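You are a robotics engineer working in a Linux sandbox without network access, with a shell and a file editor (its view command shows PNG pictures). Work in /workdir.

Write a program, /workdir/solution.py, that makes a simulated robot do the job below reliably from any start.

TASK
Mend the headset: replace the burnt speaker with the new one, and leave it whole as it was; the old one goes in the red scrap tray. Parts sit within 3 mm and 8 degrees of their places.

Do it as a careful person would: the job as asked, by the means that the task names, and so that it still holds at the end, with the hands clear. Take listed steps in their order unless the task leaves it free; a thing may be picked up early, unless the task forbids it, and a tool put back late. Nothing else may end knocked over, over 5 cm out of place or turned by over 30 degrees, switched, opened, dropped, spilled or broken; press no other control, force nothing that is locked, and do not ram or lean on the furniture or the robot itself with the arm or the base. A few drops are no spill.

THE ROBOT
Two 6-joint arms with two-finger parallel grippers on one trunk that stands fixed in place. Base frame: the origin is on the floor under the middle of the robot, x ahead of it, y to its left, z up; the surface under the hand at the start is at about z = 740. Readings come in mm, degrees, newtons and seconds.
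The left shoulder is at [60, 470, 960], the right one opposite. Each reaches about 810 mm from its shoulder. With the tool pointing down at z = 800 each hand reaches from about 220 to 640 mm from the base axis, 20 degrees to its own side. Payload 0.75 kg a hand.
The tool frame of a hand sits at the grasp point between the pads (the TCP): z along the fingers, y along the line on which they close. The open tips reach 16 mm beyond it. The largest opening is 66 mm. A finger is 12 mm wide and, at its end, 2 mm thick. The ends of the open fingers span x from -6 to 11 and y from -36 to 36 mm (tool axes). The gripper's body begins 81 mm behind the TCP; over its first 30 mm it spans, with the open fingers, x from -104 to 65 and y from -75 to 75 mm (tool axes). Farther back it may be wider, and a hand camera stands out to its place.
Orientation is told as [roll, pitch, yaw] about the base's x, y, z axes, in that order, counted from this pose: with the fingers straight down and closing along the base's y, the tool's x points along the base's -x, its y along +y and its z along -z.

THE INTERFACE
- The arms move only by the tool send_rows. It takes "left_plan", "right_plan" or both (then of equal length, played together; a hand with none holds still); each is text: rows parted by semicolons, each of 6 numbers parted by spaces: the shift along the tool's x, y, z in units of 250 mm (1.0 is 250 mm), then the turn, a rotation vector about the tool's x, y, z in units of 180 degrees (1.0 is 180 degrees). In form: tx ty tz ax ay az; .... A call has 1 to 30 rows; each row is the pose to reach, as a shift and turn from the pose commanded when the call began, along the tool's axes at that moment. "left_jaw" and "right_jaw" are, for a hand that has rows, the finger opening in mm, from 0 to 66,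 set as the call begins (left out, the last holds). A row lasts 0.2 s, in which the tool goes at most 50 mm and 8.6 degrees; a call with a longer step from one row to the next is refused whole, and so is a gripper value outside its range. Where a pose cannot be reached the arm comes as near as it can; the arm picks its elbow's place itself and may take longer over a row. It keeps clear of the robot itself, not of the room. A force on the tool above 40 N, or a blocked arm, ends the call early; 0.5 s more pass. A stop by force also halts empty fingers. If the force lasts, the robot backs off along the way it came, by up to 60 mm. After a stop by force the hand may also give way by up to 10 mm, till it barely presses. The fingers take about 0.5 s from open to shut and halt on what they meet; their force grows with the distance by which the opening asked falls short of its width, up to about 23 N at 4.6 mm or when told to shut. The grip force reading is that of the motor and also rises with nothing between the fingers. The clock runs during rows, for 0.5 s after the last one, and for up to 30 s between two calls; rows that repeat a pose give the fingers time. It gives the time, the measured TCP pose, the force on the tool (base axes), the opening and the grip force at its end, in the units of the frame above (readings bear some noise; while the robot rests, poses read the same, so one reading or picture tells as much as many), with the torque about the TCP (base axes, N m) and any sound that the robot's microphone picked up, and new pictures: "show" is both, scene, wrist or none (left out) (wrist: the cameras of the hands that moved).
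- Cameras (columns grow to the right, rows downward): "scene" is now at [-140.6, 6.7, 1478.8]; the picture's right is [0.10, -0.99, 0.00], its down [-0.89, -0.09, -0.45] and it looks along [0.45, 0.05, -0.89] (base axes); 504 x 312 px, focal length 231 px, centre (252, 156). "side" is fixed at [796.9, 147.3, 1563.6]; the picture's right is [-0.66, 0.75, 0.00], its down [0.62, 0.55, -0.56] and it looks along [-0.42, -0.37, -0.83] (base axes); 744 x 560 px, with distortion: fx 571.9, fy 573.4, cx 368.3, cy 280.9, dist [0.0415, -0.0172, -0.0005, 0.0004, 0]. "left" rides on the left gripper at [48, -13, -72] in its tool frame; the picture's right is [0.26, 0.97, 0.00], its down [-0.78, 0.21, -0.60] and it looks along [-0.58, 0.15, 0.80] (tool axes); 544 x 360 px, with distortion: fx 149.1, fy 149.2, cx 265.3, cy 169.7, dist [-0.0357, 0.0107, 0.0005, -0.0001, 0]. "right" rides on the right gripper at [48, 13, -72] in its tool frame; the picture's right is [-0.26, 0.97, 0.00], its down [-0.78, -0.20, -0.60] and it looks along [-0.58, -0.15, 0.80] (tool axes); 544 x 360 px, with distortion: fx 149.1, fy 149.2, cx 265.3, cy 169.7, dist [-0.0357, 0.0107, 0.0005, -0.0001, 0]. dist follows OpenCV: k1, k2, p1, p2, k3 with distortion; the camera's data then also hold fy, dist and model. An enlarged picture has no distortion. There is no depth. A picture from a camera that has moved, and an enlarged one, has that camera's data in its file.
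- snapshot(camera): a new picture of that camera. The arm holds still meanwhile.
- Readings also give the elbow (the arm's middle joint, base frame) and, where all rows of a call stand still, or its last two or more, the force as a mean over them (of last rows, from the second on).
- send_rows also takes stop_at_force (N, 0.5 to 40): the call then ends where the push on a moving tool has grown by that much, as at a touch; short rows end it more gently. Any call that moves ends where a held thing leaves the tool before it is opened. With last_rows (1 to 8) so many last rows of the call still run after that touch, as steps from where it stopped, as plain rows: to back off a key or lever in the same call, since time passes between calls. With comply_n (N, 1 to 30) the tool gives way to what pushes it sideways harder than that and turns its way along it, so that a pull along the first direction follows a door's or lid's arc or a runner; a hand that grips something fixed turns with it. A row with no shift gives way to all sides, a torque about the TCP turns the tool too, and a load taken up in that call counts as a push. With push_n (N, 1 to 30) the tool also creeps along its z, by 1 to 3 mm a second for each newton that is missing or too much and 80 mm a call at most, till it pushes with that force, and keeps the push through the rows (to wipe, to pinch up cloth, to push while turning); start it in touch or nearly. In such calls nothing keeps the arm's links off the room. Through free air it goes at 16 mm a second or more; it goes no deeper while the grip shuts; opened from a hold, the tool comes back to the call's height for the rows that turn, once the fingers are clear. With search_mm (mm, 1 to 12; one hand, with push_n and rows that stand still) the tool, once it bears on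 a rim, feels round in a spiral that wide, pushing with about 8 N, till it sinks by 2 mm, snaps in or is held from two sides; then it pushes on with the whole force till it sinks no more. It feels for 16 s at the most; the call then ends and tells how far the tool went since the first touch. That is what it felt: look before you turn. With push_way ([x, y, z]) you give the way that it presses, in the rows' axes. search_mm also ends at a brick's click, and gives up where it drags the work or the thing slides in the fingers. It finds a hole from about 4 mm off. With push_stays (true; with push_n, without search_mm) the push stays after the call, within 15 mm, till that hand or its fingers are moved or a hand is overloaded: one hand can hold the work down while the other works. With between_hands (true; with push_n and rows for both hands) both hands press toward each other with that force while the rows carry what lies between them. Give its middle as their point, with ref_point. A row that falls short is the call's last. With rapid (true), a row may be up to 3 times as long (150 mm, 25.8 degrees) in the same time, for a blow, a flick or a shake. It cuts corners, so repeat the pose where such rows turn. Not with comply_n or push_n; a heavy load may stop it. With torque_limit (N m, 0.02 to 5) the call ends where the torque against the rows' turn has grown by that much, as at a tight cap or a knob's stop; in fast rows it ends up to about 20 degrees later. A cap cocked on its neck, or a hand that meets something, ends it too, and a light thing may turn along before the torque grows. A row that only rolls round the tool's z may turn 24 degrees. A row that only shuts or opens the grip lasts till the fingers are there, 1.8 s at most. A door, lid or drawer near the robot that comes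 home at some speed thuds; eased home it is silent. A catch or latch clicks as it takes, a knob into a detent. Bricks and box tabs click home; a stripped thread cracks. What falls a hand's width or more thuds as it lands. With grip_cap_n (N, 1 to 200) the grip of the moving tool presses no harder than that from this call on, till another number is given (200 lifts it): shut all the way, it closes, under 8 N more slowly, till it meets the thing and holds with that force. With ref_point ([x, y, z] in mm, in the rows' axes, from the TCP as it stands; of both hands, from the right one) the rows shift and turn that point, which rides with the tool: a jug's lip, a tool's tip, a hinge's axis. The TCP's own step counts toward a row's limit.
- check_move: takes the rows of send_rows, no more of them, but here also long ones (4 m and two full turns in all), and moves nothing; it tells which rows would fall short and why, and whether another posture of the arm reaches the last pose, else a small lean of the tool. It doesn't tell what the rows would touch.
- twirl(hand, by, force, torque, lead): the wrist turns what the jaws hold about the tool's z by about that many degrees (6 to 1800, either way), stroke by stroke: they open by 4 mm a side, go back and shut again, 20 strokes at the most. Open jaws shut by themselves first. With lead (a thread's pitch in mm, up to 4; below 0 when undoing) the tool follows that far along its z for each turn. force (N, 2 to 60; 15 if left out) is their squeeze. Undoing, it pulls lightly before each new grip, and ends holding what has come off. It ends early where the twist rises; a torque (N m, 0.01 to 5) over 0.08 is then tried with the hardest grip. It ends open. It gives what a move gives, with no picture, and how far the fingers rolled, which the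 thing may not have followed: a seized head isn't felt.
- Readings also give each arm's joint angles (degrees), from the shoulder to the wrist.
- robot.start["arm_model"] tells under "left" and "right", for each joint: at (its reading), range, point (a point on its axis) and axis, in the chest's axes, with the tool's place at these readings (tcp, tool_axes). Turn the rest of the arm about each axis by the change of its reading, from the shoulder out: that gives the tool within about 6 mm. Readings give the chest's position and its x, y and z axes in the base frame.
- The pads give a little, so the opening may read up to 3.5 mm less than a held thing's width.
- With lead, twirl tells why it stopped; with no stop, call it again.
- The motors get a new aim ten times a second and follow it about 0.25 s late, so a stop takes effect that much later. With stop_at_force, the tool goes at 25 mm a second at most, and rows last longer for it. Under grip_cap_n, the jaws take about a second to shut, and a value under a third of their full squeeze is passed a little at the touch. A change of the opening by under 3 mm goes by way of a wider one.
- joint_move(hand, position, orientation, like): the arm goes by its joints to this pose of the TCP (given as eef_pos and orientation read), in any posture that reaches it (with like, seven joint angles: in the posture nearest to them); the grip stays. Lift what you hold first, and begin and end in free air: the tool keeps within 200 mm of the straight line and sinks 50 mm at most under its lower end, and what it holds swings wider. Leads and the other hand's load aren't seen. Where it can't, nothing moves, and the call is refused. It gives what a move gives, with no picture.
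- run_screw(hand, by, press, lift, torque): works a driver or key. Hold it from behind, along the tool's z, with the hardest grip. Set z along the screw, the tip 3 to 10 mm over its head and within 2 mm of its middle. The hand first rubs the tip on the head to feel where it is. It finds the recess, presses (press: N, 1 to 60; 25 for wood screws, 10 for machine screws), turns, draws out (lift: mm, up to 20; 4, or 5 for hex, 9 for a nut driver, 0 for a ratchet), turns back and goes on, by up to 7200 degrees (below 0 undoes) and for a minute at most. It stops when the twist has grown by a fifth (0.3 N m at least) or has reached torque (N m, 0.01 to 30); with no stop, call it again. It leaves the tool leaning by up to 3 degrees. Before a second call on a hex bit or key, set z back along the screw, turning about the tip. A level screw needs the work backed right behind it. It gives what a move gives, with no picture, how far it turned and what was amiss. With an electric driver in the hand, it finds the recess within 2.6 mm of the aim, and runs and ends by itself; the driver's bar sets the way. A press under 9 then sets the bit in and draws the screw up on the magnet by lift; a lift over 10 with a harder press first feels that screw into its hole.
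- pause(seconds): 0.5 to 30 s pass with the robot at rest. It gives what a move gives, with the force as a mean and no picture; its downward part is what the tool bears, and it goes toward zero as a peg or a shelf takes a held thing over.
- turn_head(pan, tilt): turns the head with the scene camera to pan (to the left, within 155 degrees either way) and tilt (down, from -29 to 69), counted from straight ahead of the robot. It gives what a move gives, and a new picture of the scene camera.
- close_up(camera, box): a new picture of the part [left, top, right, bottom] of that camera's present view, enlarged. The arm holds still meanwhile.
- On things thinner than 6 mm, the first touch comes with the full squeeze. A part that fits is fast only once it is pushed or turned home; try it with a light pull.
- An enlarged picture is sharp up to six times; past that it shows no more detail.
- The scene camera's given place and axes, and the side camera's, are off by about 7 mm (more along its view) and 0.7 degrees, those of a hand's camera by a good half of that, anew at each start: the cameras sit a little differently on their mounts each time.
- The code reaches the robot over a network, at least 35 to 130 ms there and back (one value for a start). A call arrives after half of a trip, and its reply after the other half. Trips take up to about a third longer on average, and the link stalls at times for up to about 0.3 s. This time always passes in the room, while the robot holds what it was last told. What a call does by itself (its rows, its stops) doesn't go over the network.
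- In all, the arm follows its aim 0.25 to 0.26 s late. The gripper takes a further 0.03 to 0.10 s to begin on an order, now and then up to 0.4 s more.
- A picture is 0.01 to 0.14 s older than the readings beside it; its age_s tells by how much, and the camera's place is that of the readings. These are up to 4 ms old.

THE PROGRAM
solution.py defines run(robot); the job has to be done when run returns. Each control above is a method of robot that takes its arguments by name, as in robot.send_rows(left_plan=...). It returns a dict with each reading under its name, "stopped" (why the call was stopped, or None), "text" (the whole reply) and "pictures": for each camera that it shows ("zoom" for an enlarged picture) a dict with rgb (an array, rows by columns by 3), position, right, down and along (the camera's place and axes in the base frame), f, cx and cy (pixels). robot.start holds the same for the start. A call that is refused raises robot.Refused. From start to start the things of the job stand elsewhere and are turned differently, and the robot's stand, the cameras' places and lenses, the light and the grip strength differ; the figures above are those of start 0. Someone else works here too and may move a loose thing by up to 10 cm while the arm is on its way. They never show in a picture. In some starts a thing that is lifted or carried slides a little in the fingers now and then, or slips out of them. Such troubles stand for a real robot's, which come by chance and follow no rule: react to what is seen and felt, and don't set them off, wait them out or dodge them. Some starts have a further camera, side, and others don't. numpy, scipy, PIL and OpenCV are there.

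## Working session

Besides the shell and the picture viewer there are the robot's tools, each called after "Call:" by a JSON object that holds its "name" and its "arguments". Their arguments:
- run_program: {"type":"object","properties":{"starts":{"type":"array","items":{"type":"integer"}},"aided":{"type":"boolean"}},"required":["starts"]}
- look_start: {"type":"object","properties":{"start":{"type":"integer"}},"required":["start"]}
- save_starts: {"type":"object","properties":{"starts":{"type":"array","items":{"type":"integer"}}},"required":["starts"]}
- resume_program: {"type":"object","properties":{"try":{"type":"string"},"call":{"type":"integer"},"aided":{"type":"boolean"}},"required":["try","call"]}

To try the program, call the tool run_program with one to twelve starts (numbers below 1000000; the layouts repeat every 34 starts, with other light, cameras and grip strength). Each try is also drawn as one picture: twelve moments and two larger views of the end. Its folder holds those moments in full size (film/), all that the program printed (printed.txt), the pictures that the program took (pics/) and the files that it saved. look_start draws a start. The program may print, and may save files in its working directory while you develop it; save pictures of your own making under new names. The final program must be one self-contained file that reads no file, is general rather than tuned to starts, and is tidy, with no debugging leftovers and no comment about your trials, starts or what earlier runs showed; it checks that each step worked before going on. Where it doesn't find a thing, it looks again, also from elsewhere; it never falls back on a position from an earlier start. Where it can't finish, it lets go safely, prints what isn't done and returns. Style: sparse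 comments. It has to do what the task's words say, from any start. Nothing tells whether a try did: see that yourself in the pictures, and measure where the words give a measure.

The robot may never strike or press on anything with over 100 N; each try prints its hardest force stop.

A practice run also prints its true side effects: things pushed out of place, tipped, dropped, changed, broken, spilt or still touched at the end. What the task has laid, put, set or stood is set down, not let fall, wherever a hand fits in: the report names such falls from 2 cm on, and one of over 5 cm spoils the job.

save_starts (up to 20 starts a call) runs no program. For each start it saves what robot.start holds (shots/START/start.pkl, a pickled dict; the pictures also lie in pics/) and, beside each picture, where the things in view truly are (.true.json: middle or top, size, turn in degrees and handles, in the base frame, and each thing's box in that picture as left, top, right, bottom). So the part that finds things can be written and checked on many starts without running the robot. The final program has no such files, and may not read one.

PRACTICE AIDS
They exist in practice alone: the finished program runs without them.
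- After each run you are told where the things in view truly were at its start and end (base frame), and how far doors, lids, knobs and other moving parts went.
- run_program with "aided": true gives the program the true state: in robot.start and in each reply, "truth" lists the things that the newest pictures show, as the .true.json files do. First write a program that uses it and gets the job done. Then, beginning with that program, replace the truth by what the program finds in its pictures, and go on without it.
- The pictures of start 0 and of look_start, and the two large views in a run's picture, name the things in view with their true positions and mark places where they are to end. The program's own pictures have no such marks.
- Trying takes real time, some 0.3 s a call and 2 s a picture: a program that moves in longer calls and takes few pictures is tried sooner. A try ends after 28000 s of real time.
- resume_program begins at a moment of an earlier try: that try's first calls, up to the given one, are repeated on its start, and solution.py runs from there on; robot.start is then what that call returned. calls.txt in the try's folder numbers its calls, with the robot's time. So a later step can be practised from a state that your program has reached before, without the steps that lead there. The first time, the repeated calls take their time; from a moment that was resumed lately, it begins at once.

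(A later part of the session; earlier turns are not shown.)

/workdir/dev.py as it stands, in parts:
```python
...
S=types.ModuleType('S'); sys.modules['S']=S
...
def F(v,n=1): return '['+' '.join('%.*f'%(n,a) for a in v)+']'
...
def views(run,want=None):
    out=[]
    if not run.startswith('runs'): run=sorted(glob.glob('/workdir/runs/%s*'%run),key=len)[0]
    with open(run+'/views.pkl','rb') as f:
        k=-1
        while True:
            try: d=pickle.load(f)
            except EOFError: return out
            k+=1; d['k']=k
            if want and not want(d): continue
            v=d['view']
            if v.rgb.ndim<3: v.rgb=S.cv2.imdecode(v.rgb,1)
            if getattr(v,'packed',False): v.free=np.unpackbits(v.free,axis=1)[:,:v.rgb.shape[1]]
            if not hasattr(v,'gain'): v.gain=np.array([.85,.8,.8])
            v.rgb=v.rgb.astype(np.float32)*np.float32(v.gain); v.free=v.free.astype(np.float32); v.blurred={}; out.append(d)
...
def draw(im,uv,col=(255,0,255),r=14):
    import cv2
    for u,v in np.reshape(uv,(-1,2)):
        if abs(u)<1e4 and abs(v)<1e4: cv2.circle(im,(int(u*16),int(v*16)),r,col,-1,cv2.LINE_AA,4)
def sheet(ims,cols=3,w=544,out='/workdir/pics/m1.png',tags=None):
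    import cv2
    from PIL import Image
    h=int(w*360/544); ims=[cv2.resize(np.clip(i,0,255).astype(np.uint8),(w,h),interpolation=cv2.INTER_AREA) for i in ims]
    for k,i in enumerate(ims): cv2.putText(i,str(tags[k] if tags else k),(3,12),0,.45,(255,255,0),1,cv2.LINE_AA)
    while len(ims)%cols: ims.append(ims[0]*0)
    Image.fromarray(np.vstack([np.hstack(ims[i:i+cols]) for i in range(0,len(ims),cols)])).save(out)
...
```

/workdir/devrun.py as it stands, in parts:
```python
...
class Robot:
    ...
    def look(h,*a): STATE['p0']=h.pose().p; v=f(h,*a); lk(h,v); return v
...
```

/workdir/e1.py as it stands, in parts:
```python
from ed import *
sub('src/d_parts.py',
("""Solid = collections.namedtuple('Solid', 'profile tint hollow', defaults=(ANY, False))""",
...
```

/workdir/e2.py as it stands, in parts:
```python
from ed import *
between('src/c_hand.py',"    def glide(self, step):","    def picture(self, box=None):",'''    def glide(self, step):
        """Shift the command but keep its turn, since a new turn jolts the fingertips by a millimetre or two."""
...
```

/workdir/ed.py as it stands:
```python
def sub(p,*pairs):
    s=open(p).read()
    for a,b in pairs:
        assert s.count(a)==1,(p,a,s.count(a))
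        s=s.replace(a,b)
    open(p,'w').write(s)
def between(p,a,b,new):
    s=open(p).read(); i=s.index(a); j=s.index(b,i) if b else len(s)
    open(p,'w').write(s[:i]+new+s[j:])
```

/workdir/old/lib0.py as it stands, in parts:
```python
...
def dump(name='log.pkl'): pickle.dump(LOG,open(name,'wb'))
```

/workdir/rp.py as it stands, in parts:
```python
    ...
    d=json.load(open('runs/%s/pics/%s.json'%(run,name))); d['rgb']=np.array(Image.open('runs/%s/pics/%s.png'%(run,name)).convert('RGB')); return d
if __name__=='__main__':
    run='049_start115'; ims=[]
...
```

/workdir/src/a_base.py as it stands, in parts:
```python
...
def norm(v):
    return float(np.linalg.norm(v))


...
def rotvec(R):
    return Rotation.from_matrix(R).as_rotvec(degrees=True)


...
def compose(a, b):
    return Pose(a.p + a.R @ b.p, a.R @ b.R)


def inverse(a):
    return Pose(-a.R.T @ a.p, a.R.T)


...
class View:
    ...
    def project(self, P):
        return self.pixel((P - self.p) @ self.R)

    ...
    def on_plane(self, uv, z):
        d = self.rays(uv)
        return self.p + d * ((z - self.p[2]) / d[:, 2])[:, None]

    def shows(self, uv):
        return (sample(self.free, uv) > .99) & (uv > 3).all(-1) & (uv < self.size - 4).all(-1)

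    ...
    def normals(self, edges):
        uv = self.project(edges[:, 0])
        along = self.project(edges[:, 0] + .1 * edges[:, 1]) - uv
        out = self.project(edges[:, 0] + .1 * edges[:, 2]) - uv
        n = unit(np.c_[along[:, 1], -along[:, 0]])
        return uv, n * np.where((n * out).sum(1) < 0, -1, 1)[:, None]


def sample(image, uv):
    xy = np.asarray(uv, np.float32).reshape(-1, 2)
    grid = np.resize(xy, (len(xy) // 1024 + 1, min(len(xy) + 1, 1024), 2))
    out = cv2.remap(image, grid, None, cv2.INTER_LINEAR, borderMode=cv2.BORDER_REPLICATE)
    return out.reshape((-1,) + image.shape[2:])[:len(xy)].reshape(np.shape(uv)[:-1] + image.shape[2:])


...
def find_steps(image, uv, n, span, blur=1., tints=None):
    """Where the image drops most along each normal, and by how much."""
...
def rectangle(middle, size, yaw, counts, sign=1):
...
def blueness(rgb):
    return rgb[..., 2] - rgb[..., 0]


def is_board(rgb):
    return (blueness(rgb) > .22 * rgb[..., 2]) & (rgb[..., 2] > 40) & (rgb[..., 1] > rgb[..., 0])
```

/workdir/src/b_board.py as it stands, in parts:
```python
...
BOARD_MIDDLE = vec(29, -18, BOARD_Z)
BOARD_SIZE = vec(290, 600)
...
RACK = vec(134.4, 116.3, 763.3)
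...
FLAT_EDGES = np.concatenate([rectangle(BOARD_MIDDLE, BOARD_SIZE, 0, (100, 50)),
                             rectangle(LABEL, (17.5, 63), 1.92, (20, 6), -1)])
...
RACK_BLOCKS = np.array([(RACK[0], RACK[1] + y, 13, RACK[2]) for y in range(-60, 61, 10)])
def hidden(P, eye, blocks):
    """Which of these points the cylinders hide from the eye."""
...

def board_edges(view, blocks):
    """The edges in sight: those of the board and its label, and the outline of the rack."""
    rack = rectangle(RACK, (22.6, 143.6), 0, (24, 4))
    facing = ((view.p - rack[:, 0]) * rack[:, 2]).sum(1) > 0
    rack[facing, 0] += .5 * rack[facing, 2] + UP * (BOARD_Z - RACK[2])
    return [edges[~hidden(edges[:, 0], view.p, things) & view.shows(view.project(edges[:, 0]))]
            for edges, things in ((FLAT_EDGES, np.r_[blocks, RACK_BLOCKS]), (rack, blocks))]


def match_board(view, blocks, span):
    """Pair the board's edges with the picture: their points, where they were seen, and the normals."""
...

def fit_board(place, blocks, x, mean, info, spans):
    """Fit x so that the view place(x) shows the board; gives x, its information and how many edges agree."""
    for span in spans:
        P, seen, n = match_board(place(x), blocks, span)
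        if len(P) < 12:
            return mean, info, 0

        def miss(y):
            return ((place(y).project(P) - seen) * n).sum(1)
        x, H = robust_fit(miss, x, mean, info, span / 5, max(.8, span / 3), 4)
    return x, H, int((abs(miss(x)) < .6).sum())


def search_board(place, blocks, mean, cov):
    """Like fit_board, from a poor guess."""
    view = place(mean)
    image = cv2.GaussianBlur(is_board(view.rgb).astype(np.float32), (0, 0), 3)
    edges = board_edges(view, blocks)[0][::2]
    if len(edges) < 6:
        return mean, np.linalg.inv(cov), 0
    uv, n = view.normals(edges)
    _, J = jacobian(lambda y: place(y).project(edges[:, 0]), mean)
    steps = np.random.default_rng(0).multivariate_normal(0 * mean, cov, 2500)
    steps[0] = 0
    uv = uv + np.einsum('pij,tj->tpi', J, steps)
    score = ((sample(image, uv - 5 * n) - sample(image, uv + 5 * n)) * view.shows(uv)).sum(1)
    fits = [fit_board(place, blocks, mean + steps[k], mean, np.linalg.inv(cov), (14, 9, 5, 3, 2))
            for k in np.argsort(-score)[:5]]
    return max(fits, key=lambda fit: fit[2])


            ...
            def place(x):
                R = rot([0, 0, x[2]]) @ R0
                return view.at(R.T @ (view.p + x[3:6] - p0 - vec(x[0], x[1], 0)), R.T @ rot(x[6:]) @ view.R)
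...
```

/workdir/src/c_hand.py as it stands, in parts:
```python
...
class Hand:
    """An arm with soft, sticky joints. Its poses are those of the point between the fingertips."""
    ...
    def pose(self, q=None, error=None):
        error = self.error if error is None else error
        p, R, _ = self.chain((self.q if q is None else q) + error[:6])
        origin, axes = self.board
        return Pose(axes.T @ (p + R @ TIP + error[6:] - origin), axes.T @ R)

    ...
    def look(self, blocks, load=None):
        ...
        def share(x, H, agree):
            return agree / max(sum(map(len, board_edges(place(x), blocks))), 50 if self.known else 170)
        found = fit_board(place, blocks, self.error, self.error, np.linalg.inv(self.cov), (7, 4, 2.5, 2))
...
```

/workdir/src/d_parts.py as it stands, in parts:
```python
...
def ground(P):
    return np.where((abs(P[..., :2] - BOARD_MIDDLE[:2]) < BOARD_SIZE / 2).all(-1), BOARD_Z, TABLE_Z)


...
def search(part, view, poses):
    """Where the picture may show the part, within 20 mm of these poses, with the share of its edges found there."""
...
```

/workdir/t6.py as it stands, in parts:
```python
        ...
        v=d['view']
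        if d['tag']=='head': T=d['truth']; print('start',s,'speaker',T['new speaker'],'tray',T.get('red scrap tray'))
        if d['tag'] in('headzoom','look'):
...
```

```bash
cd /workdir; grep -h "look #" runs/050_*/dev.txt runs/046_*/dev.txt | sed -E 's/.*look #[0-9]+ //; s/jump//; s/[][]//g' > /tmp/looks.txt; python3 - <<'EOF'
import numpy as np,glob,re
rows=[]
for f in sorted(glob.glob('/workdir/runs/050_*/dev.txt')+glob.glob('/workdir/runs/046_*/dev.txt')):
    if '115' in f: continue
    n=0
    for l in open(f):
        m=re.search(r'look #(\d+) (\S+) jump \[(.*)\]',l)
        if m:
            j=np.array(m[3].split(),float); rows.append((f.split('/')[-2],int(m[1]),float(m[2]),np.linalg.norm(j),j))
a=np.array([r[2] for r in rows]); j=np.array([r[3] for r in rows]); print(len(a),np.percentile(a,[1,5,10,25,50]),np.percentile(j,[50,90,95,99]))
for r in rows:
    if r[2]<.62 or (r[3]>6 and r[1]>12): print(r[0],r[1],r[2],r[4])
EOF
```

```text
1145 [0.36 0.5  0.57 0.67 0.77] [ 1.67928556  4.32455382  6.93887526 22.41946538]
046_start11 7 0.46 [ 1.9  2.5 -0.5]
046_start11 37 0.58 [ 2.   1.9 -3.1]
046_start11 60 0.5 [-0.7  0.6 -2. ]
046_start11 88 0.42 [-0.   0.1  0. ]
046_start11 92 0.61 [ 0.4 -0.5 -0.3]
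046_start11 94 0.55 [-1.  -2.  -1.5]
046_start11 99 0.5 [-2.4  2.5  2. ]
046_start11 100 0.46 [-0.1 -0.3  0.2]
046_start11 101 0.38 [-0.  -0.1 -0. ]
046_start11 104 0.54 [ 0.1 -1.  -0.6]
046_start11 106 0.61 [ 1.2 -0.4 -1.6]
046_start11 120 0.59 [-0.5  1.3  0.5]
046_start12 20 0.55 [ 0.2  2.7 -1.3]
046_start12 72 0.61 [ 1.  -0.5 -1.9]
046_start12 81 0.57 [-1.7  0.5 -0.4]
046_start12 84 0.57 [ 1.8 -0.1  0.2]
046_start12 91 0.52 [ 0.4 -0.5 -0. ]
046_start12 99 0.53 [ 0.4 -0.3  0.3]
046_start12 110 0.49 [-0.7 -1.9  1.9]
046_start12 118 0.37 [ 0.1 -0.1 -0. ]
046_start12 120 0.46 [-0.1  0.1  0.2]
046_start12 126 0.5 [-1.7  0.9  0.1]
046_start12 134 0.58 [ 0.2  1.9 -2.1]
046_start12 176 0.61 [ 0.2  2.4 -0. ]
046_start16 79 0.53 [1.8 1.3 0.9]
046_start16 87 0.63 [16.4  1.2  0.6]
046_start16 89 0.59 [ 0.8 -2.3  0.9]
046_start16 118 0.39 [-0.   0.1 -0.1]
046_start16 145 0.5 [1.2 1.7 0.2]
046_start16 160 0.4 [0.  0.3 0. ]
046_start17 33 0.59 [ 1.   1.  -0.1]
046_start17 64 0.61 [ 0.1 -0.1 -0.2]
046_start17 76 0.59 [ 0.3  0.3 -0.1]
046_start18 70 0.56 [ 0.4 -0.   0.8]
046_start2 56 0.54 [0.9 1.4 0.6]
046_start2 77 0.55 [1.1 1.3 0.1]
046_start2 85 0.71 [-7.3  0.9  3.4]
046_start2 112 0.53 [ 1.3  1.2 -0.1]
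046_start20 41 0.57 [ 0.4  1.4 -1.3]
046_start20 107 0.61 [-0.9 -0.7 -0. ]
046_start24 28 0.6 [-0.2  3.8 -2.9]
046_start24 54 0.36 [0.5 0.3 0.4]
046_start24 104 0.52 [1.4 2.3 1. ]
046_start24 149 0.59 [ 0.9  1.9 -4.5]
046_start27 55 0.53 [2.1 0.2 0.6]
046_start27 82 0.75 [ 1.7  5.4 -2.5]
046_start27 92 0.81 [-8.   3.3  2.7]
046_start27 125 0.43 [-0.4 -0.2  0.1]
046_start3 49 0.5 [ 0.7  4.2 -2.9]
046_start3 72 0.53 [-1.5  0.9 -1.2]
046_start3 80 0.76 [-8.8  8.5 -0.1]
046_start3 119 0.49 [-0.9  1.1 -0.4]
046_start31 59 0.59 [-0.1  0.3 -0.3]
046_start31 68 0.57 [ 1.5 -1.  -0.4]
046_start31 79 0.58 [-0.1  1.4 -0.8]
046_start31 87 0.71 [10.3 -0.9 -0.4]
046_start31 89 0.61 [ 0.9 -0.8  0.7]
046_start31 113 0.54 [ 0.2  0.3 -0.1]
046_start31 121 0.5 [ 0.2  1.3 -0.6]
046_start31 133 0.58 [0.8 0.8 0.6]
046_start31 195 0.34 [ 0.1 -0.4  0.2]
046_start8 18 0.88 [-5.2 -7.7  5.2]
046_start8 36 0.61 [-0.6 -0.1  0.5]
046_start8 72 0.51 [-0.6 -0.1 -0.1]
046_start8 95 0.59 [ 0.6 -0.8 -0.1]
046_start8 98 0.58 [ 0.3  0.4 -0.9]
050_start136 16 0.48 [0.3 1.5 1.5]
050_start136 29 0.88 [13.   7.3  3.4]
050_start136 59 0.55 [-0.1 -0.4  0.4]
050_start136 65 0.47 [ 0.3  0.2 -0.4]
050_start136 85 0.6 [ 0.5  0.  -0.1]
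050_start136 90 0.58 [0.7 0.1 1.4]
050_start136 92 0.6 [-0.4  0.3 -1.2]
050_start136 95 0.61 [ 0.9 -0.3  1.3]
050_start136 117 0.61 [ 1.4 -0.4  0.5]
050_start136 125 0.58 [0.1 0.2 0.3]
050_start136 127 0.61 [0.2 0.1 0.4]
050_start136 156 0.56 [ 1.  -0.9  1. ]
050_start136 170 0.69 [3.5 0.4 6.8]
050_start136 177 0.65 [ 6.4  1.  -3.6]
050_start140 75 0.61 [ 1.5  1.  -0.1]
050_start140 83 0.73 [23.9  8.1  1.6]
050_start140 85 0.53 [-0.4  1.3  1.1]
050_start140 93 0.61 [ 1.7 -0.7  0.6]
050_start140 102 0.58 [ 0.4  0.2 -1.8]
050_start140 108 0.46 [-0.3 -0.3  0.9]
050_start140 118 0.48 [0.9 1.5 0.2]
050_start141 83 0.77 [ 12.2 -10.5   1.2]
050_start141 85 0.59 [-0.5  0.5  0.9]
050_start141 102 0.4 [0.4 0.3 0.5]
050_start141 108 0.47 [ 1.9 -0.1 -1.1]
050_start142 59 0.61 [ 0.2  0.1 -0.5]
050_start142 81 0.77 [18.7  2.  -4. ]
050_start142 83 0.59 [ 0.8 -0.6  0.9]
050_start142 85 0.84 [7.8 1.9 3.1]
050_start142 91 0.62 [-7.7  3.  -4.3]
050_start142 112 0.59 [ 0.3  0.2 -0.5]
050_start142 120 0.61 [0.1 0.3 0.4]
050_start142 135 0.58 [1.6 1.4 1.2]
050_start142 148 0.71 [ 1.6  4.  -5.5]
050_start145 17 0.55 [ 0.4  0.4 -0.3]
050_start145 90 0.73 [18.1 -1.8 16.7]
050_start145 93 0.7 [-14.3   5.9 -18.5]
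050_start145 95 0.5 [ 0.4  1.4 -0.9]
050_start145 98 0.54 [-0.8  1.1 -1.4]
050_start145 99 0.52 [-0.3 -2.1  1. ]
050_start145 116 0.51 [-0.8 -0.7 -0.3]
050_start145 126 0.46 [-0.4  0.6  0.7]
050_start145 128 0.49 [0.2 0.  0.3]
050_start145 141 0.45 [-0.2 -0.1 -0.4]
050_start145 214 0.55 [-0.   1.6  0.5]
050_start145 218 0.64 [ 14.2 -10.5  19.5]
050_start145 220 0.88 [-12.3   9.5 -18.6]
050_start145 222 0.65 [ 14.  -10.5  18.4]
050_start145 224 0.8 [-12.1  10.4 -16. ]
050_start145 226 0.64 [ 14.4 -10.4  18.4]
050_start145 228 0.89 [-10.2   8.2 -17.3]
050_start145 231 0.52 [-3.3  1.7 -2.9]
050_start146 53 0.49 [-0.2  0.4 -0.9]
050_start146 59 0.54 [ 0.2  0.6 -0.2]
050_start146 78 0.52 [-2.3 -1.6 -0.5]
050_start146 83 0.79 [ 5.2 -5.4  0. ]
050_start146 111 0.45 [-1.6 -0.  -0.9]
050_start146 125 0.39 [ 0.2 -0.   0.3]
050_start146 127 0.52 [ 0.  -0.2  0.1]
050_start146 144 0.45 [0.2 0.2 0.4]
050_start146 150 0.47 [-1.3 -0.6 -2.1]
050_start146 159 0.45 [0.4 0.1 0.4]
050_start146 167 0.54 [ 0.9  1.4 -1.9]
050_start146 169 0.49 [-2.9 -1.3  1. ]
050_start146 185 0.57 [ 1.   3.5 -3.5]
050_start147 94 0.34 [ 0.1 -0.2  0.3]
050_start147 102 0.28 [ 0.4 -0.2  0.2]
050_start147 116 0.58 [ 0.7 -0.7 -0.8]
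050_start147 122 0.6 [ 1.  -1.   0.4]
050_start147 124 0.54 [-0.5 -1.8 -0.7]
050_start147 129 0.52 [-1.6  2.3  2.2]
050_start147 130 0.5 [ 0.2 -0.5 -0.2]
050_start147 131 0.4 [ 0.1 -0.2 -0.4]
050_start147 136 0.58 [ 1.6  1.  -2.3]
050_start147 154 0.59 [ 0.1 -0.3 -0.4]
050_start147 163 0.6 [-0.1  0.1 -0. ]
050_start147 188 0.46 [ 0.7  0.5 -0.9]
050_start147 195 0.59 [0.5 0.8 1.4]
050_start150 15 0.48 [0.5 0.8 0.2]
050_start150 87 0.8 [1.  1.5 5.8]
050_start150 104 0.66 [25.9 12.2 -1.7]
050_start150 143 0.53 [0.1 0.5 0.4]
050_start150 157 0.55 [-0.   0.2  0.4]
050_start150 159 0.61 [-0.  -0.7  0.4]
050_start150 262 0.47 [ 16.9 -15.   22.2]
050_start150 264 0.27 [-0.4  0.4  0. ]
050_start150 267 0.36 [0.3 0.4 0. ]
050_start150 272 0.43 [-0.1  0.1 -0.1]
050_start150 276 0.47 [-0.1 -0.9  3.9]
050_start150 278 0.5 [-0.3 -0.1  0.5]
050_start150 280 0.52 [-0.9  0.9 -3.3]
050_start150 318 0.17 [-0.3  0.   0.1]
050_start150 320 0.08 [ 0.1 -0.  -0.4]
050_start150 322 0.29 [0.3 0.4 0.3]
050_start150 324 0.48 [-6.4  6.   0.5]
050_start150 327 0.7 [-0.7  7.7  0.7]
050_start150 329 0.61 [0.7 0.4 0.6]
050_start150 340 0.29 [ 0.3  0.1 -0. ]
050_start150 341 0.34 [ 0.  -0.1 -0.1]
050_start150 343 0.6 [-14.6  12.5  11.1]
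050_start150 348 0.36 [-0.3  0.4  0.1]
050_start150 351 0.29 [ 0.1 -0.4  0.3]
050_start150 358 0.33 [-0.1 -0.6 -0.2]
050_start150 361 0.58 [ 8.6  1.4 -1.5]
050_start150 363 0.51 [-10.3  -5.2  -0.2]
050_start150 371 0.42 [ 0.1 -0.   0.5]
050_start150 372 0.52 [14.4  6.9 -8.3]
050_start150 374 0.39 [ 0.  -0.1  0.1]
050_start150 376 0.59 [ -7.2  13.9 -12.6]
050_start150 378 0.56 [-5.2  0.1 -4. ]
050_start150 380 0.82 [ 0.6  5.5 -5.7]
050_start151 12 0.54 [ 0.  -0.9 -0.9]
050_start151 69 0.59 [-1.2 -0.9 -0. ]
050_start151 75 0.5 [-0.1  0.3 -0.1]
050_start151 94 0.47 [ 0.4 -1.   0.2]
050_start151 101 0.59 [ 0.4 -0.2  1.1]
050_start151 109 0.56 [-0.4  0.5 -0.1]
050_start151 142 0.52 [-0.1  0.3  0.5]
050_start151 151 0.52 [-1.2 -2.3  1. ]
050_start151 168 0.53 [-0.8 -2.   0. ]
050_start151 185 0.48 [-0.5 -1.5  0.6]
050_start151 195 0.6 [ 0.  -0.1  0.2]
050_start151 204 0.55 [-0.6 -1.9  1.1]
050_start151 210 0.58 [-0.   0.1  0.2]
050_start155 12 0.61 [ 1.1 -0.3 -0.1]
050_start155 55 0.51 [-0.5 -0.6 -0. ]
050_start155 61 0.6 [ 0.2 -0.  -0.5]
050_start155 74 0.52 [-1.7 -2.7  4.6]
050_start155 79 0.47 [ 3.9  1.3 -4.4]
050_start155 81 0.45 [0.4 1.6 0.4]
050_start155 89 0.77 [17.1  9.6  0.1]
050_start155 107 0.59 [ 1.8 -0.3  1.2]
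050_start155 128 0.47 [0.9 1.5 1.5]
050_start155 145 0.56 [1.1 0.7 0.2]
050_start157 90 0.58 [2.  0.4 0.2]
050_start157 98 0.82 [ 5.2 -5.1  0. ]
050_start157 100 0.53 [ 1.4 -0.8 -0.6]
050_start157 108 0.54 [-0.1 -1.3 -2.4]
050_start157 117 0.58 [-0.3 -0.8 -1.6]
050_start157 123 0.6 [-0.2  0.3  0.2]
050_start157 125 0.61 [ 0.4 -0.1  0.4]
050_start157 131 0.48 [0.8 1.  0.3]
```

```bash
cd /workdir; cat > t11.py <<'EOF'
from dev import *
run=sys.argv[1]; ks=[int(k) for k in sys.argv[2].split(',')]
V=views(run,lambda d:d['k'] in ks); ims=[]
for d in V:
    v=d['view']; im=np.ascontiguousarray((v.rgb.clip(0,255)*(.6+.4*v.free[...,None])).astype(np.uint8)); im=S.cv2.resize(im,None,fx=1.5,fy=1.5)
    for e in S.board_edges(v,S.HEADSET): draw(im,v.project(e[:,0])*1.5+.25,(255,0,255),14)
    P,seen,n=S.match_board(v,S.HEADSET,3); draw(im,seen*1.5+.25,(0,255,0),14)
    ims.append(im); print(d['k'],F(d['error']))
sheet(ims,2,816,tags=ks)
EOF
grep -n "look #" runs/050_start115/dev.txt | sed -n '14,30p' | sed -E 's/ +/ /g' | paste - -; python3 t11.py 050_start115 108,110,111,119
```

```text
490: 259.7 look #56 0.72 jump [-0.6 0.5 1.0]	495: 263.9 look #57 0.67 jump [-0.0 0.2 -0.1]
539: 284.9 look #62 0.82 jump [0.5 -0.3 2.9]	597: 310.6 look #69 0.73 jump [0.4 0.6 -3.2]
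618: 326.4 look #71 0.45 jump [2.4 0.4 0.9]	643: 342.1 look #74 0.72 jump [-1.8 -0.6 -0.1]
665: 357.7 look #76 0.71 jump [0.9 1.8 0.9]	694: 377.7 look #79 0.69 jump [2.3 15.8 0.5]
696: 379.8 look #80 0.68 jump [1.7 -0.7 1.5]	700: 383.6 look #81 0.77 jump [0.7 -0.5 0.6]
722: 399.6 look #83 0.83 jump [-1.2 1.3 -0.2]	726: 400.8 look #84 0.90 jump [0.1 0.2 -0.5]
752: 418.8 look #87 0.94 jump [0.1 -1.1 0.1]	777: 437.6 look #89 0.64 jump [0.7 1.6 -0.5]
820: 456.3 look #95 0.53 jump [0.0 -0.3 0.8]	823: 459.7 look #96 0.75 jump [-0.3 0.1 -0.8]
843: 474.3 look #98 0.79 jump [-0.9 -1.9 -0.3]	
108 [0.7 -0.5 -2.1 -3.2 -3.0 -0.5 -1.9 8.5 4.2]
110 [0.9 -1.6 -2.0 -2.7 -1.0 0.8 -4.7 7.3 8.1]
111 [0.9 -1.6 -2.0 -2.7 -1.0 0.8 -4.7 7.3 8.1]
119 [1.2 -0.6 -3.0 -2.7 -0.6 0.8 -4.5 6.6 8.9]
```

View /workdir/pics/m1.png

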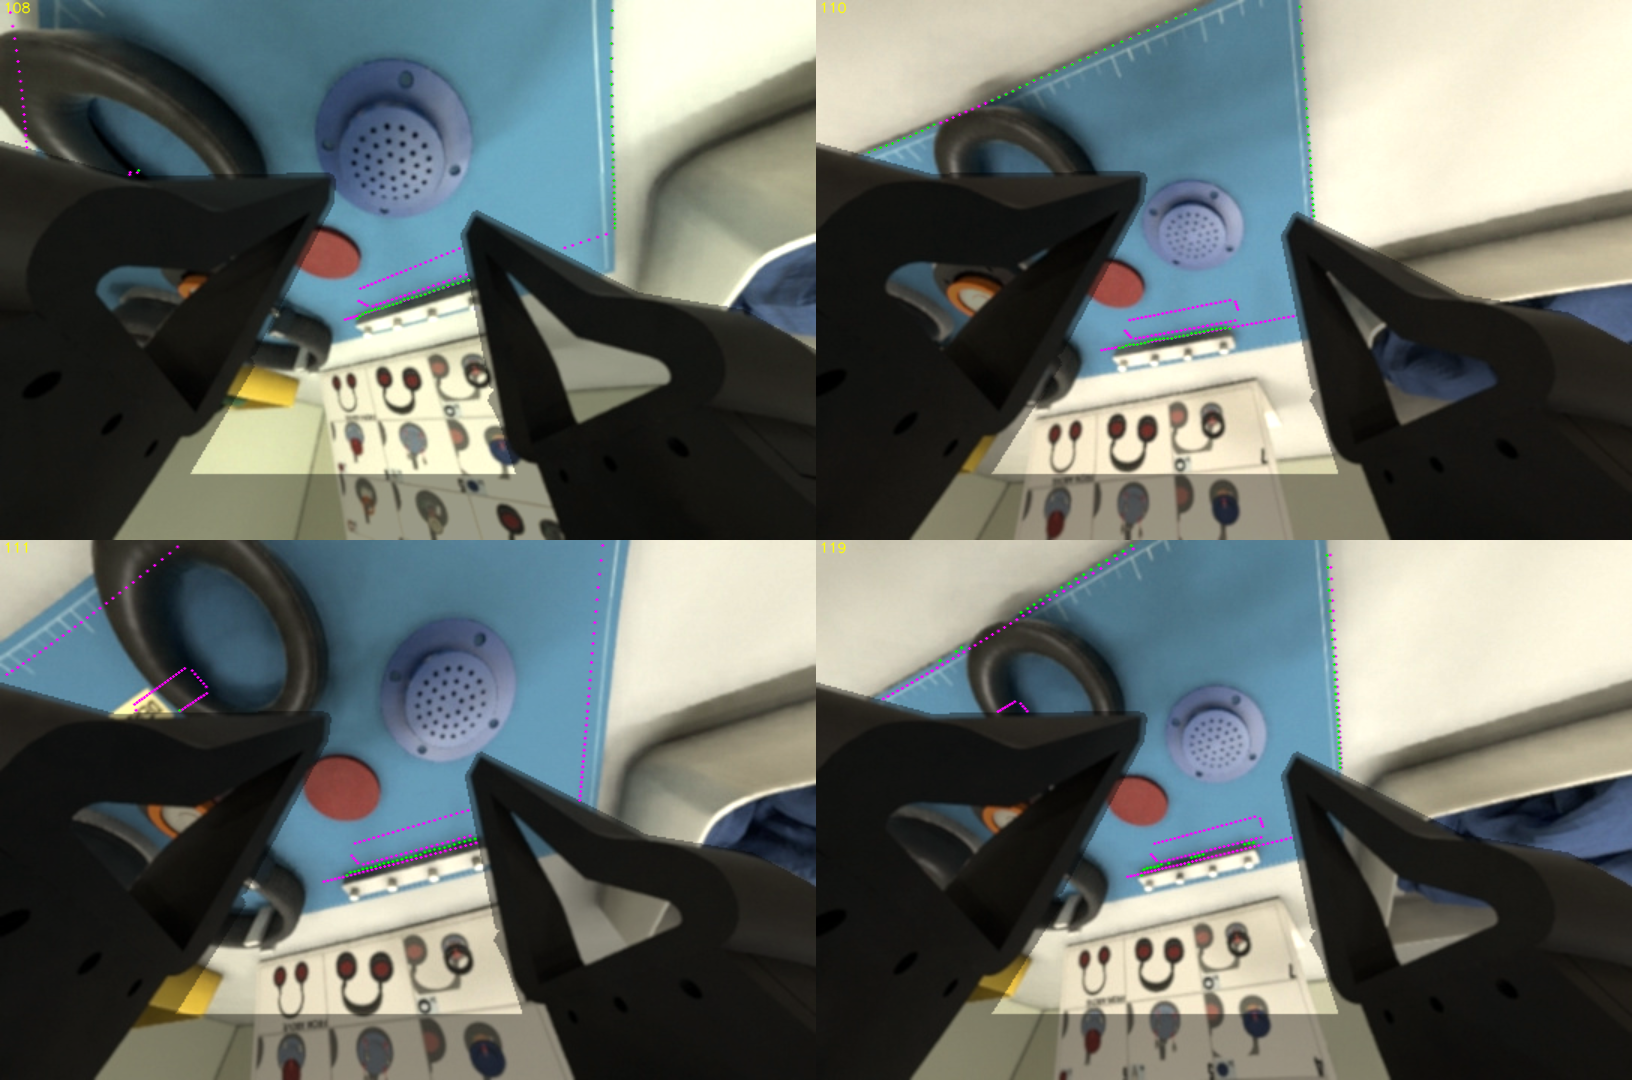

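```bash
cd /workdir; cat > relook.py <<'EOF'
"""Replay Hand.look on the stored looks. relook.py GLOB [show]"""
from dev import *
import multiprocessing as mp
SIZE={'pad':(44,13),'screen':(27.5,3.5),'plate':(39,6),'gasket':(23,3.5),'speaker':(20,7),'pin':(4.5,9.5)}
class Rb:
    start=pickle.load(open('/workdir/shots/2/start.pkl','rb'))
def blocks(d):
    b=[(0,0,41.5,767)]
    for name,c,_,_ in d['truth'] or ():
        k=name.split()[-1]
        if k in SIZE and c[2]<790: b.append((c[0],c[1],SIZE[k][0],c[2]+SIZE[k][1]))
        if name=='red scrap tray': b+=[(*(c+50*u)[:2],9,771) for u in S.SPOKES[::3]]
    return np.r_[S.HEADSET,b]
def load(run):
    f=run+'/looks.pkl'
    if not os.path.exists(f):
        out=[]
        with open(run+'/views.pkl','rb') as g:
            k=-1
            while True:
                try: d=pickle.load(g)
                except EOFError: break
                k+=1; d['k']=k
                if d['tag']=='look': out.append(d)
        pickle.dump(out,open(f,'wb'))
    for d in pickle.load(open(f,'rb')):
        v=d['view']; v.rgb=S.cv2.imdecode(v.rgb,1).astype(np.float32)*np.float32(v.gain); v.free=np.unpackbits(v.free,axis=1)[:,:v.rgb.shape[1]].astype(np.float32); v.blurred={}
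        yield d
def replay(run):
    hands={s:S.Hand(Rb,s) for s in('left','right')}; out=[]
    for d in load(run):
        h=hands[d['side']]; h.q=d['q']; h.gap=d['gap']; h.mount=d['mount']
        if not hasattr(h,'set'):
            h.set=1; h.board=S.HERE; h.board=S.compose(h.pose(error=d['error']),S.inverse(d['pose']))
        v=d['view']; h.picture=lambda: v.at(*h.mount); p0=h.pose().p; was=h.known
        w=h.look(blocks(d)); p=h.pose()
        out.append(dict(run=run.split('/')[-1],k=d['k'],side=d['side'],agree=h.agree,known=was,jump=p.p-p0,diff=p.p-d['pose'].p,turn=S.norm(S.rotvec(p.R@d['pose'].R.T)),cam=(w.p,w.R),pose=p,error=h.error,blocks=blocks(d)))
    return out
if __name__=='__main__':
    runs=sorted(sum([glob.glob('runs/%s*'%g) for g in sys.argv[1].split(',')],[]))
    S.cv2.setNumThreads(1)
    with mp.Pool(2) as pool: R=sum(pool.map(replay,runs,1),[])
    pickle.dump(R,open('/tmp/relook.pkl','wb'))
    K=[r for r in R if r['known']]
    a=np.array([r['agree'] for r in K]); j=np.array([S.norm(r['jump']) for r in K]); df=np.array([S.norm(r['diff']) for r in K])
    print(len(K),'agree',np.percentile(a,[1,5,10,25,50]),'jump',np.percentile(j,[50,90,95,99,100]),'diff',np.percentile(df,[50,90,95]))
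    print('first',np.sort([round(r['agree'],2) for r in R if not r['known']])[:6])
    for r in sorted(K,key=lambda r:-S.norm(r['jump']))[:10]: print('J',r['run'],r['k'],'%.2f'%r['agree'],F(r['jump']),'diff',F(r['diff']))
    print(' '.join('%s:%d=%.2f'%(r['run'],r['k'],r['agree']) for r in sorted(K,key=lambda r:r['agree'])[:12]))
EOF
time OMP_NUM_THREADS=1 python3 relook.py 050_start14,050_start155,050_start157,050_start151
```

```text
449 agree [0.41 0.49 0.54 0.66 0.76] jump [ 1.83  3.78  4.98 24.6  26.86] diff [0.07 0.3  0.61]
first [0.65 0.71 0.74 0.76 0.76 0.79]
J 050_start145 214 0.63 [14.9 -10.2 19.9] diff [14.9 -11.6 19.5]
J 050_start145 216 0.91 [-10.6 9.4 -20.9] diff [0.0 -0.0 -0.0]
J 050_start145 218 0.64 [13.7 -10.2 18.5] diff [0.6 -0.0 -0.3]
J 050_start145 226 0.64 [14.2 -10.3 18.1] diff [0.4 -0.0 0.2]
J 050_start145 93 0.68 [-14.6 5.8 -19.0] diff [0.0 -0.0 -0.1]
J 050_start145 222 0.65 [13.6 -10.2 17.7] diff [0.3 -0.1 0.1]
J 050_start145 90 0.75 [17.9 -1.6 16.5] diff [0.1 -0.0 0.0]
J 050_start140 120 0.73 [-6.8 4.8 -22.7] diff [-0.0 0.1 0.0]
J 050_start145 220 0.88 [-12.4 9.2 -17.8] diff [0.0 -0.1 0.0]
J 050_start145 224 0.78 [-11.5 10.1 -16.0] diff [0.0 -0.1 0.1]
050_start147:102=0.26 050_start147:94=0.32 050_start141:102=0.39 050_start146:125=0.40 050_start147:131=0.40 050_start146:150=0.43 050_start155:81=0.43 050_start145:141=0.43 050_start147:188=0.43 050_start146:159=0.45 050_start146:111=0.45 050_start146:144=0.45
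real	1m1.899s
user	1m29.420s
sys	0m0.925s
```

```bash
cd /workdir; cat > showlook.py <<'EOF'
from relook import *
R={(r['run'],r['k']):r for r in pickle.load(open('/tmp/relook.pkl','rb'))}; ims=[]
want=[(a.split(':')[0],int(a.split(':')[1])) for a in sys.argv[1:]]
for run,k in want:
    d=next(d for d in load('runs/'+run) if d['k']==k); r=R[run,k]; v=d['view'].at(*r['cam'])
    im=np.ascontiguousarray((v.rgb.clip(0,255)*(.6+.4*v.free[...,None])).astype(np.uint8)); im=S.cv2.resize(im,None,fx=1.5,fy=1.5)
    for e in S.board_edges(v,r['blocks']): draw(im,v.project(e[:,0])*1.5+.25,(255,0,0),18)
    P,seen,n=S.match_board(v,r['blocks'],2); m=abs(((v.project(P)-seen)*n).sum(1))
    draw(im,v.project(P[m<.6])*1.5+.25,(0,255,0),20); draw(im,v.project(P[m>=.6])*1.5+.25,(255,255,0),20)
    ims.append(im)
sheet(ims,2,816,tags=['%s:%d %.2f'%(a,k,R[a,k]['agree']) for a,k in want])
EOF
python3 showlook.py 050_start147:102 050_start141:102 050_start146:125 050_start147:131 050_start155:81 050_start145:141
```

```text
(no output)
```

View /workdir/pics/m1.png

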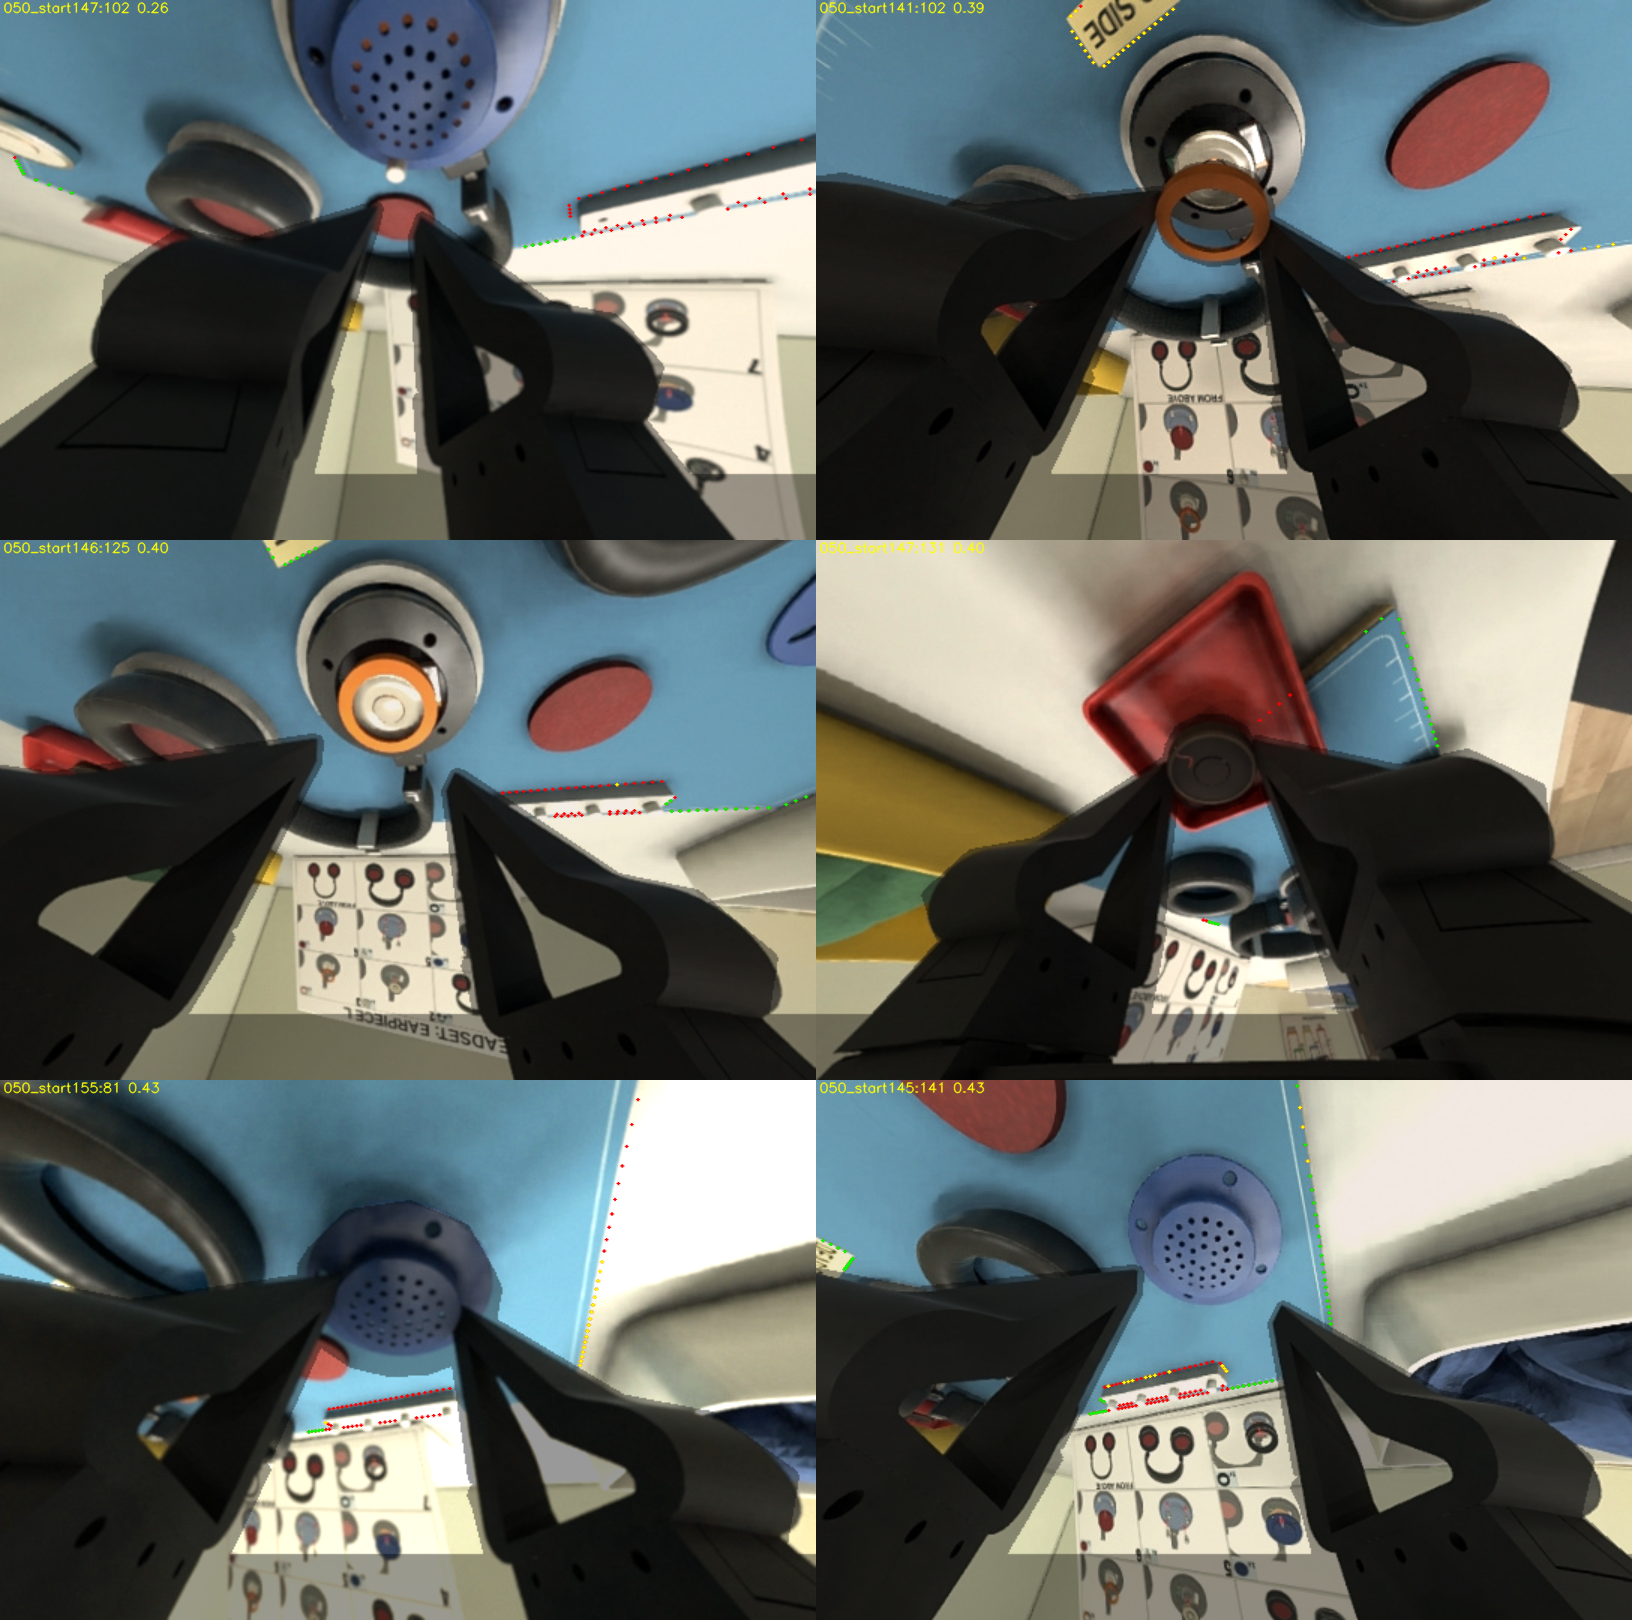

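```bash
cd /workdir; cat ed.py; python3 - <<'EOF'
from ed import *
between('src/b_board.py','def board_edges(','def fit_board(','''def on_board(P):
    return (abs(P[..., :2] - BOARD_MIDDLE[:2]) < BOARD_SIZE / 2).all(-1)


def board_edges(view, blocks):
    """The edges that have a strip of board in sight beside them: its own, the label's and the rack's."""
    rack = rectangle(RACK, (22.6, 143.6), 0, (24, 4), -1)
    facing = ((view.p - rack[:, 0]) * rack[:, 2]).sum(1) < 0
    rack[facing, 0] += -.5 * rack[facing, 2] + UP * (BOARD_Z - RACK[2])
    edges = np.r_[FLAT_EDGES, rack]
    ok = view.shows(view.project(edges[:, 0])) & ~hidden(edges[:, 0], view.p, blocks)
    ok[:len(FLAT_EDGES)] &= ~hidden(FLAT_EDGES[:, 0], view.p, RACK_BLOCKS)
    if not ok.any():
        return edges[ok]
    uv, n = view.normals(edges[ok])
    beside = view.on_plane(uv - 4 * n, BOARD_Z)
    return edges[ok][on_board(beside) & ~hidden(beside, view.p, np.r_[blocks, RACK_BLOCKS - (0, 0, 4, 0)])]


def match_board(view, blocks, span):
    """Pair the board's edges with the picture: their points, where they were seen, and the normals."""
    edges = board_edges(view, blocks)
    uv, n = view.normals(edges)
    seen, drop = find_steps(blueness(view.rgb), uv, n, span)
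    inside, outside = sample(view.rgb, seen - 3 * n), sample(view.rgb, seen + 3 * n)
    ok = (drop > 12) & view.shows(seen) & is_board(inside) & (blueness(outside) < .5 * blueness(inside))
    return edges[ok, 0], seen[ok], n[ok]


''')
sub('src/b_board.py',('edges = board_edges(view, blocks)[0][::2]','edges = board_edges(view, blocks)[::2]'))
sub('src/c_hand.py',('sum(map(len, board_edges(place(x), blocks)))','len(board_edges(place(x), blocks))'))
sub('src/d_parts.py',('np.where((abs(P[..., :2] - BOARD_MIDDLE[:2]) < BOARD_SIZE / 2).all(-1), BOARD_Z, TABLE_Z)','np.where(on_board(P), BOARD_Z, TABLE_Z)'))
sub('showlook.py',("for e in S.board_edges(v,r['blocks']): draw","for e in [S.board_edges(v,r['blocks'])]: draw"))
EOF
time OMP_NUM_THREADS=1 python3 relook.py 050_start14,050_start155,050_start157,050_start151
```

```text
def sub(p,*pairs):
    s=open(p).read()
    for a,b in pairs:
        assert s.count(a)==1,(p,a,s.count(a))
        s=s.replace(a,b)
    open(p,'w').write(s)
def between(p,a,b,new):
    s=open(p).read(); i=s.index(a); j=s.index(b,i) if b else len(s)
    open(p,'w').write(s[:i]+new+s[j:])
449 agree [0.55 0.75 0.81 0.9  0.95] jump [1.83 3.27 3.64 4.68 8.96] diff [0.29 2.45 3.36]
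first [0.76 0.8  0.8  0.82 0.84 0.84]
J 050_start142 85 0.90 [8.0 0.6 4.0] diff [0.9 -0.1 -0.5]
J 050_start142 91 0.95 [-7.1 3.1 -3.2] diff [0.1 0.0 -0.2]
J 050_start142 89 0.80 [-1.6 -6.7 -0.4] diff [0.2 -0.6 -0.9]
J 050_start146 46 0.91 [1.5 -2.5 4.4] diff [-2.5 -2.3 2.2]
J 050_start142 165 0.94 [0.7 -0.7 4.8] diff [0.4 -0.2 -0.6]
J 050_start142 39 0.97 [1.1 -0.0 -4.3] diff [0.0 -0.0 0.0]
J 050_start142 27 0.99 [0.7 3.5 -2.7] diff [0.1 -0.0 -0.1]
J 050_start146 208 0.97 [1.1 -0.2 4.3] diff [-1.1 0.8 1.2]
J 050_start146 39 0.99 [-1.0 -0.6 -4.1] diff [0.1 0.0 0.0]
J 050_start157 46 0.95 [-0.3 1.4 3.9] diff [-0.3 0.9 1.2]
050_start147:131=0.32 050_start155:74=0.35 050_start147:129=0.42 050_start147:130=0.42 050_start145:95=0.50 050_start147:102=0.60 050_start155:145=0.66 050_start146:64=0.68 050_start147:94=0.70 050_start151:107=0.70 050_start146:236=0.70 050_start155:60=0.71
real	0m13.143s
user	0m24.179s
sys	0m0.416s
```

```bash
cd /workdir; python3 showlook.py 050_start147:129 050_start155:74 050_start145:95 050_start147:102 050_start142:85 050_start146:46; cat > resid.py <<'EOF'
from relook import *
R={(r['run'],r['k']):r for r in pickle.load(open('/tmp/relook.pkl','rb'))}; G={}
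for run in sorted({a for a,_ in R}):
    for d in load('runs/'+run):
        r=R[run,d['k']]; v=d['view'].at(*r['cam'])
        if r['agree']<.7: continue
        P,seen,n=S.match_board(v,r['blocks'],2.5); m=((seen-v.project(P))*n).sum(1)
        for p,e in zip(P,m):
            if abs(p[0]-S.LABEL[0])<15 and abs(p[1])<40: g='label'
            elif abs(p[0]-S.RACK[0])<13 and abs(p[1]-S.RACK[1])<74: g='rack '+('top' if p[2]>760 else 'foot')+(' -x' if p[0]<124 else ' +x' if p[0]>145 else ' -y' if p[1]<100 else ' +y')
            else: g='board'+(' -x' if p[0]<-115.5 else ' +x' if p[0]>173.5 else ' -y' if p[1]<0 else ' +y')
            G.setdefault(g,[]).append(e)
for g in sorted(G): print(g,len(G[g]),'%.2f %.2f'%(np.median(G[g]),np.std(G[g])))
EOF
python3 resid.py
```

```text
board +x 9492 -0.05 0.18
board +y 4841 0.01 0.17
board -x 7401 -0.01 0.18
board -y 1884 0.11 0.53
label 9486 0.03 0.20
rack foot +y 212 0.19 0.68
rack foot -x 6660 0.10 0.56
rack foot -y 174 0.51 0.77
rack top +x 2945 0.03 0.22
rack top +y 570 -0.07 0.50
rack top -y 520 0.05 0.62
```

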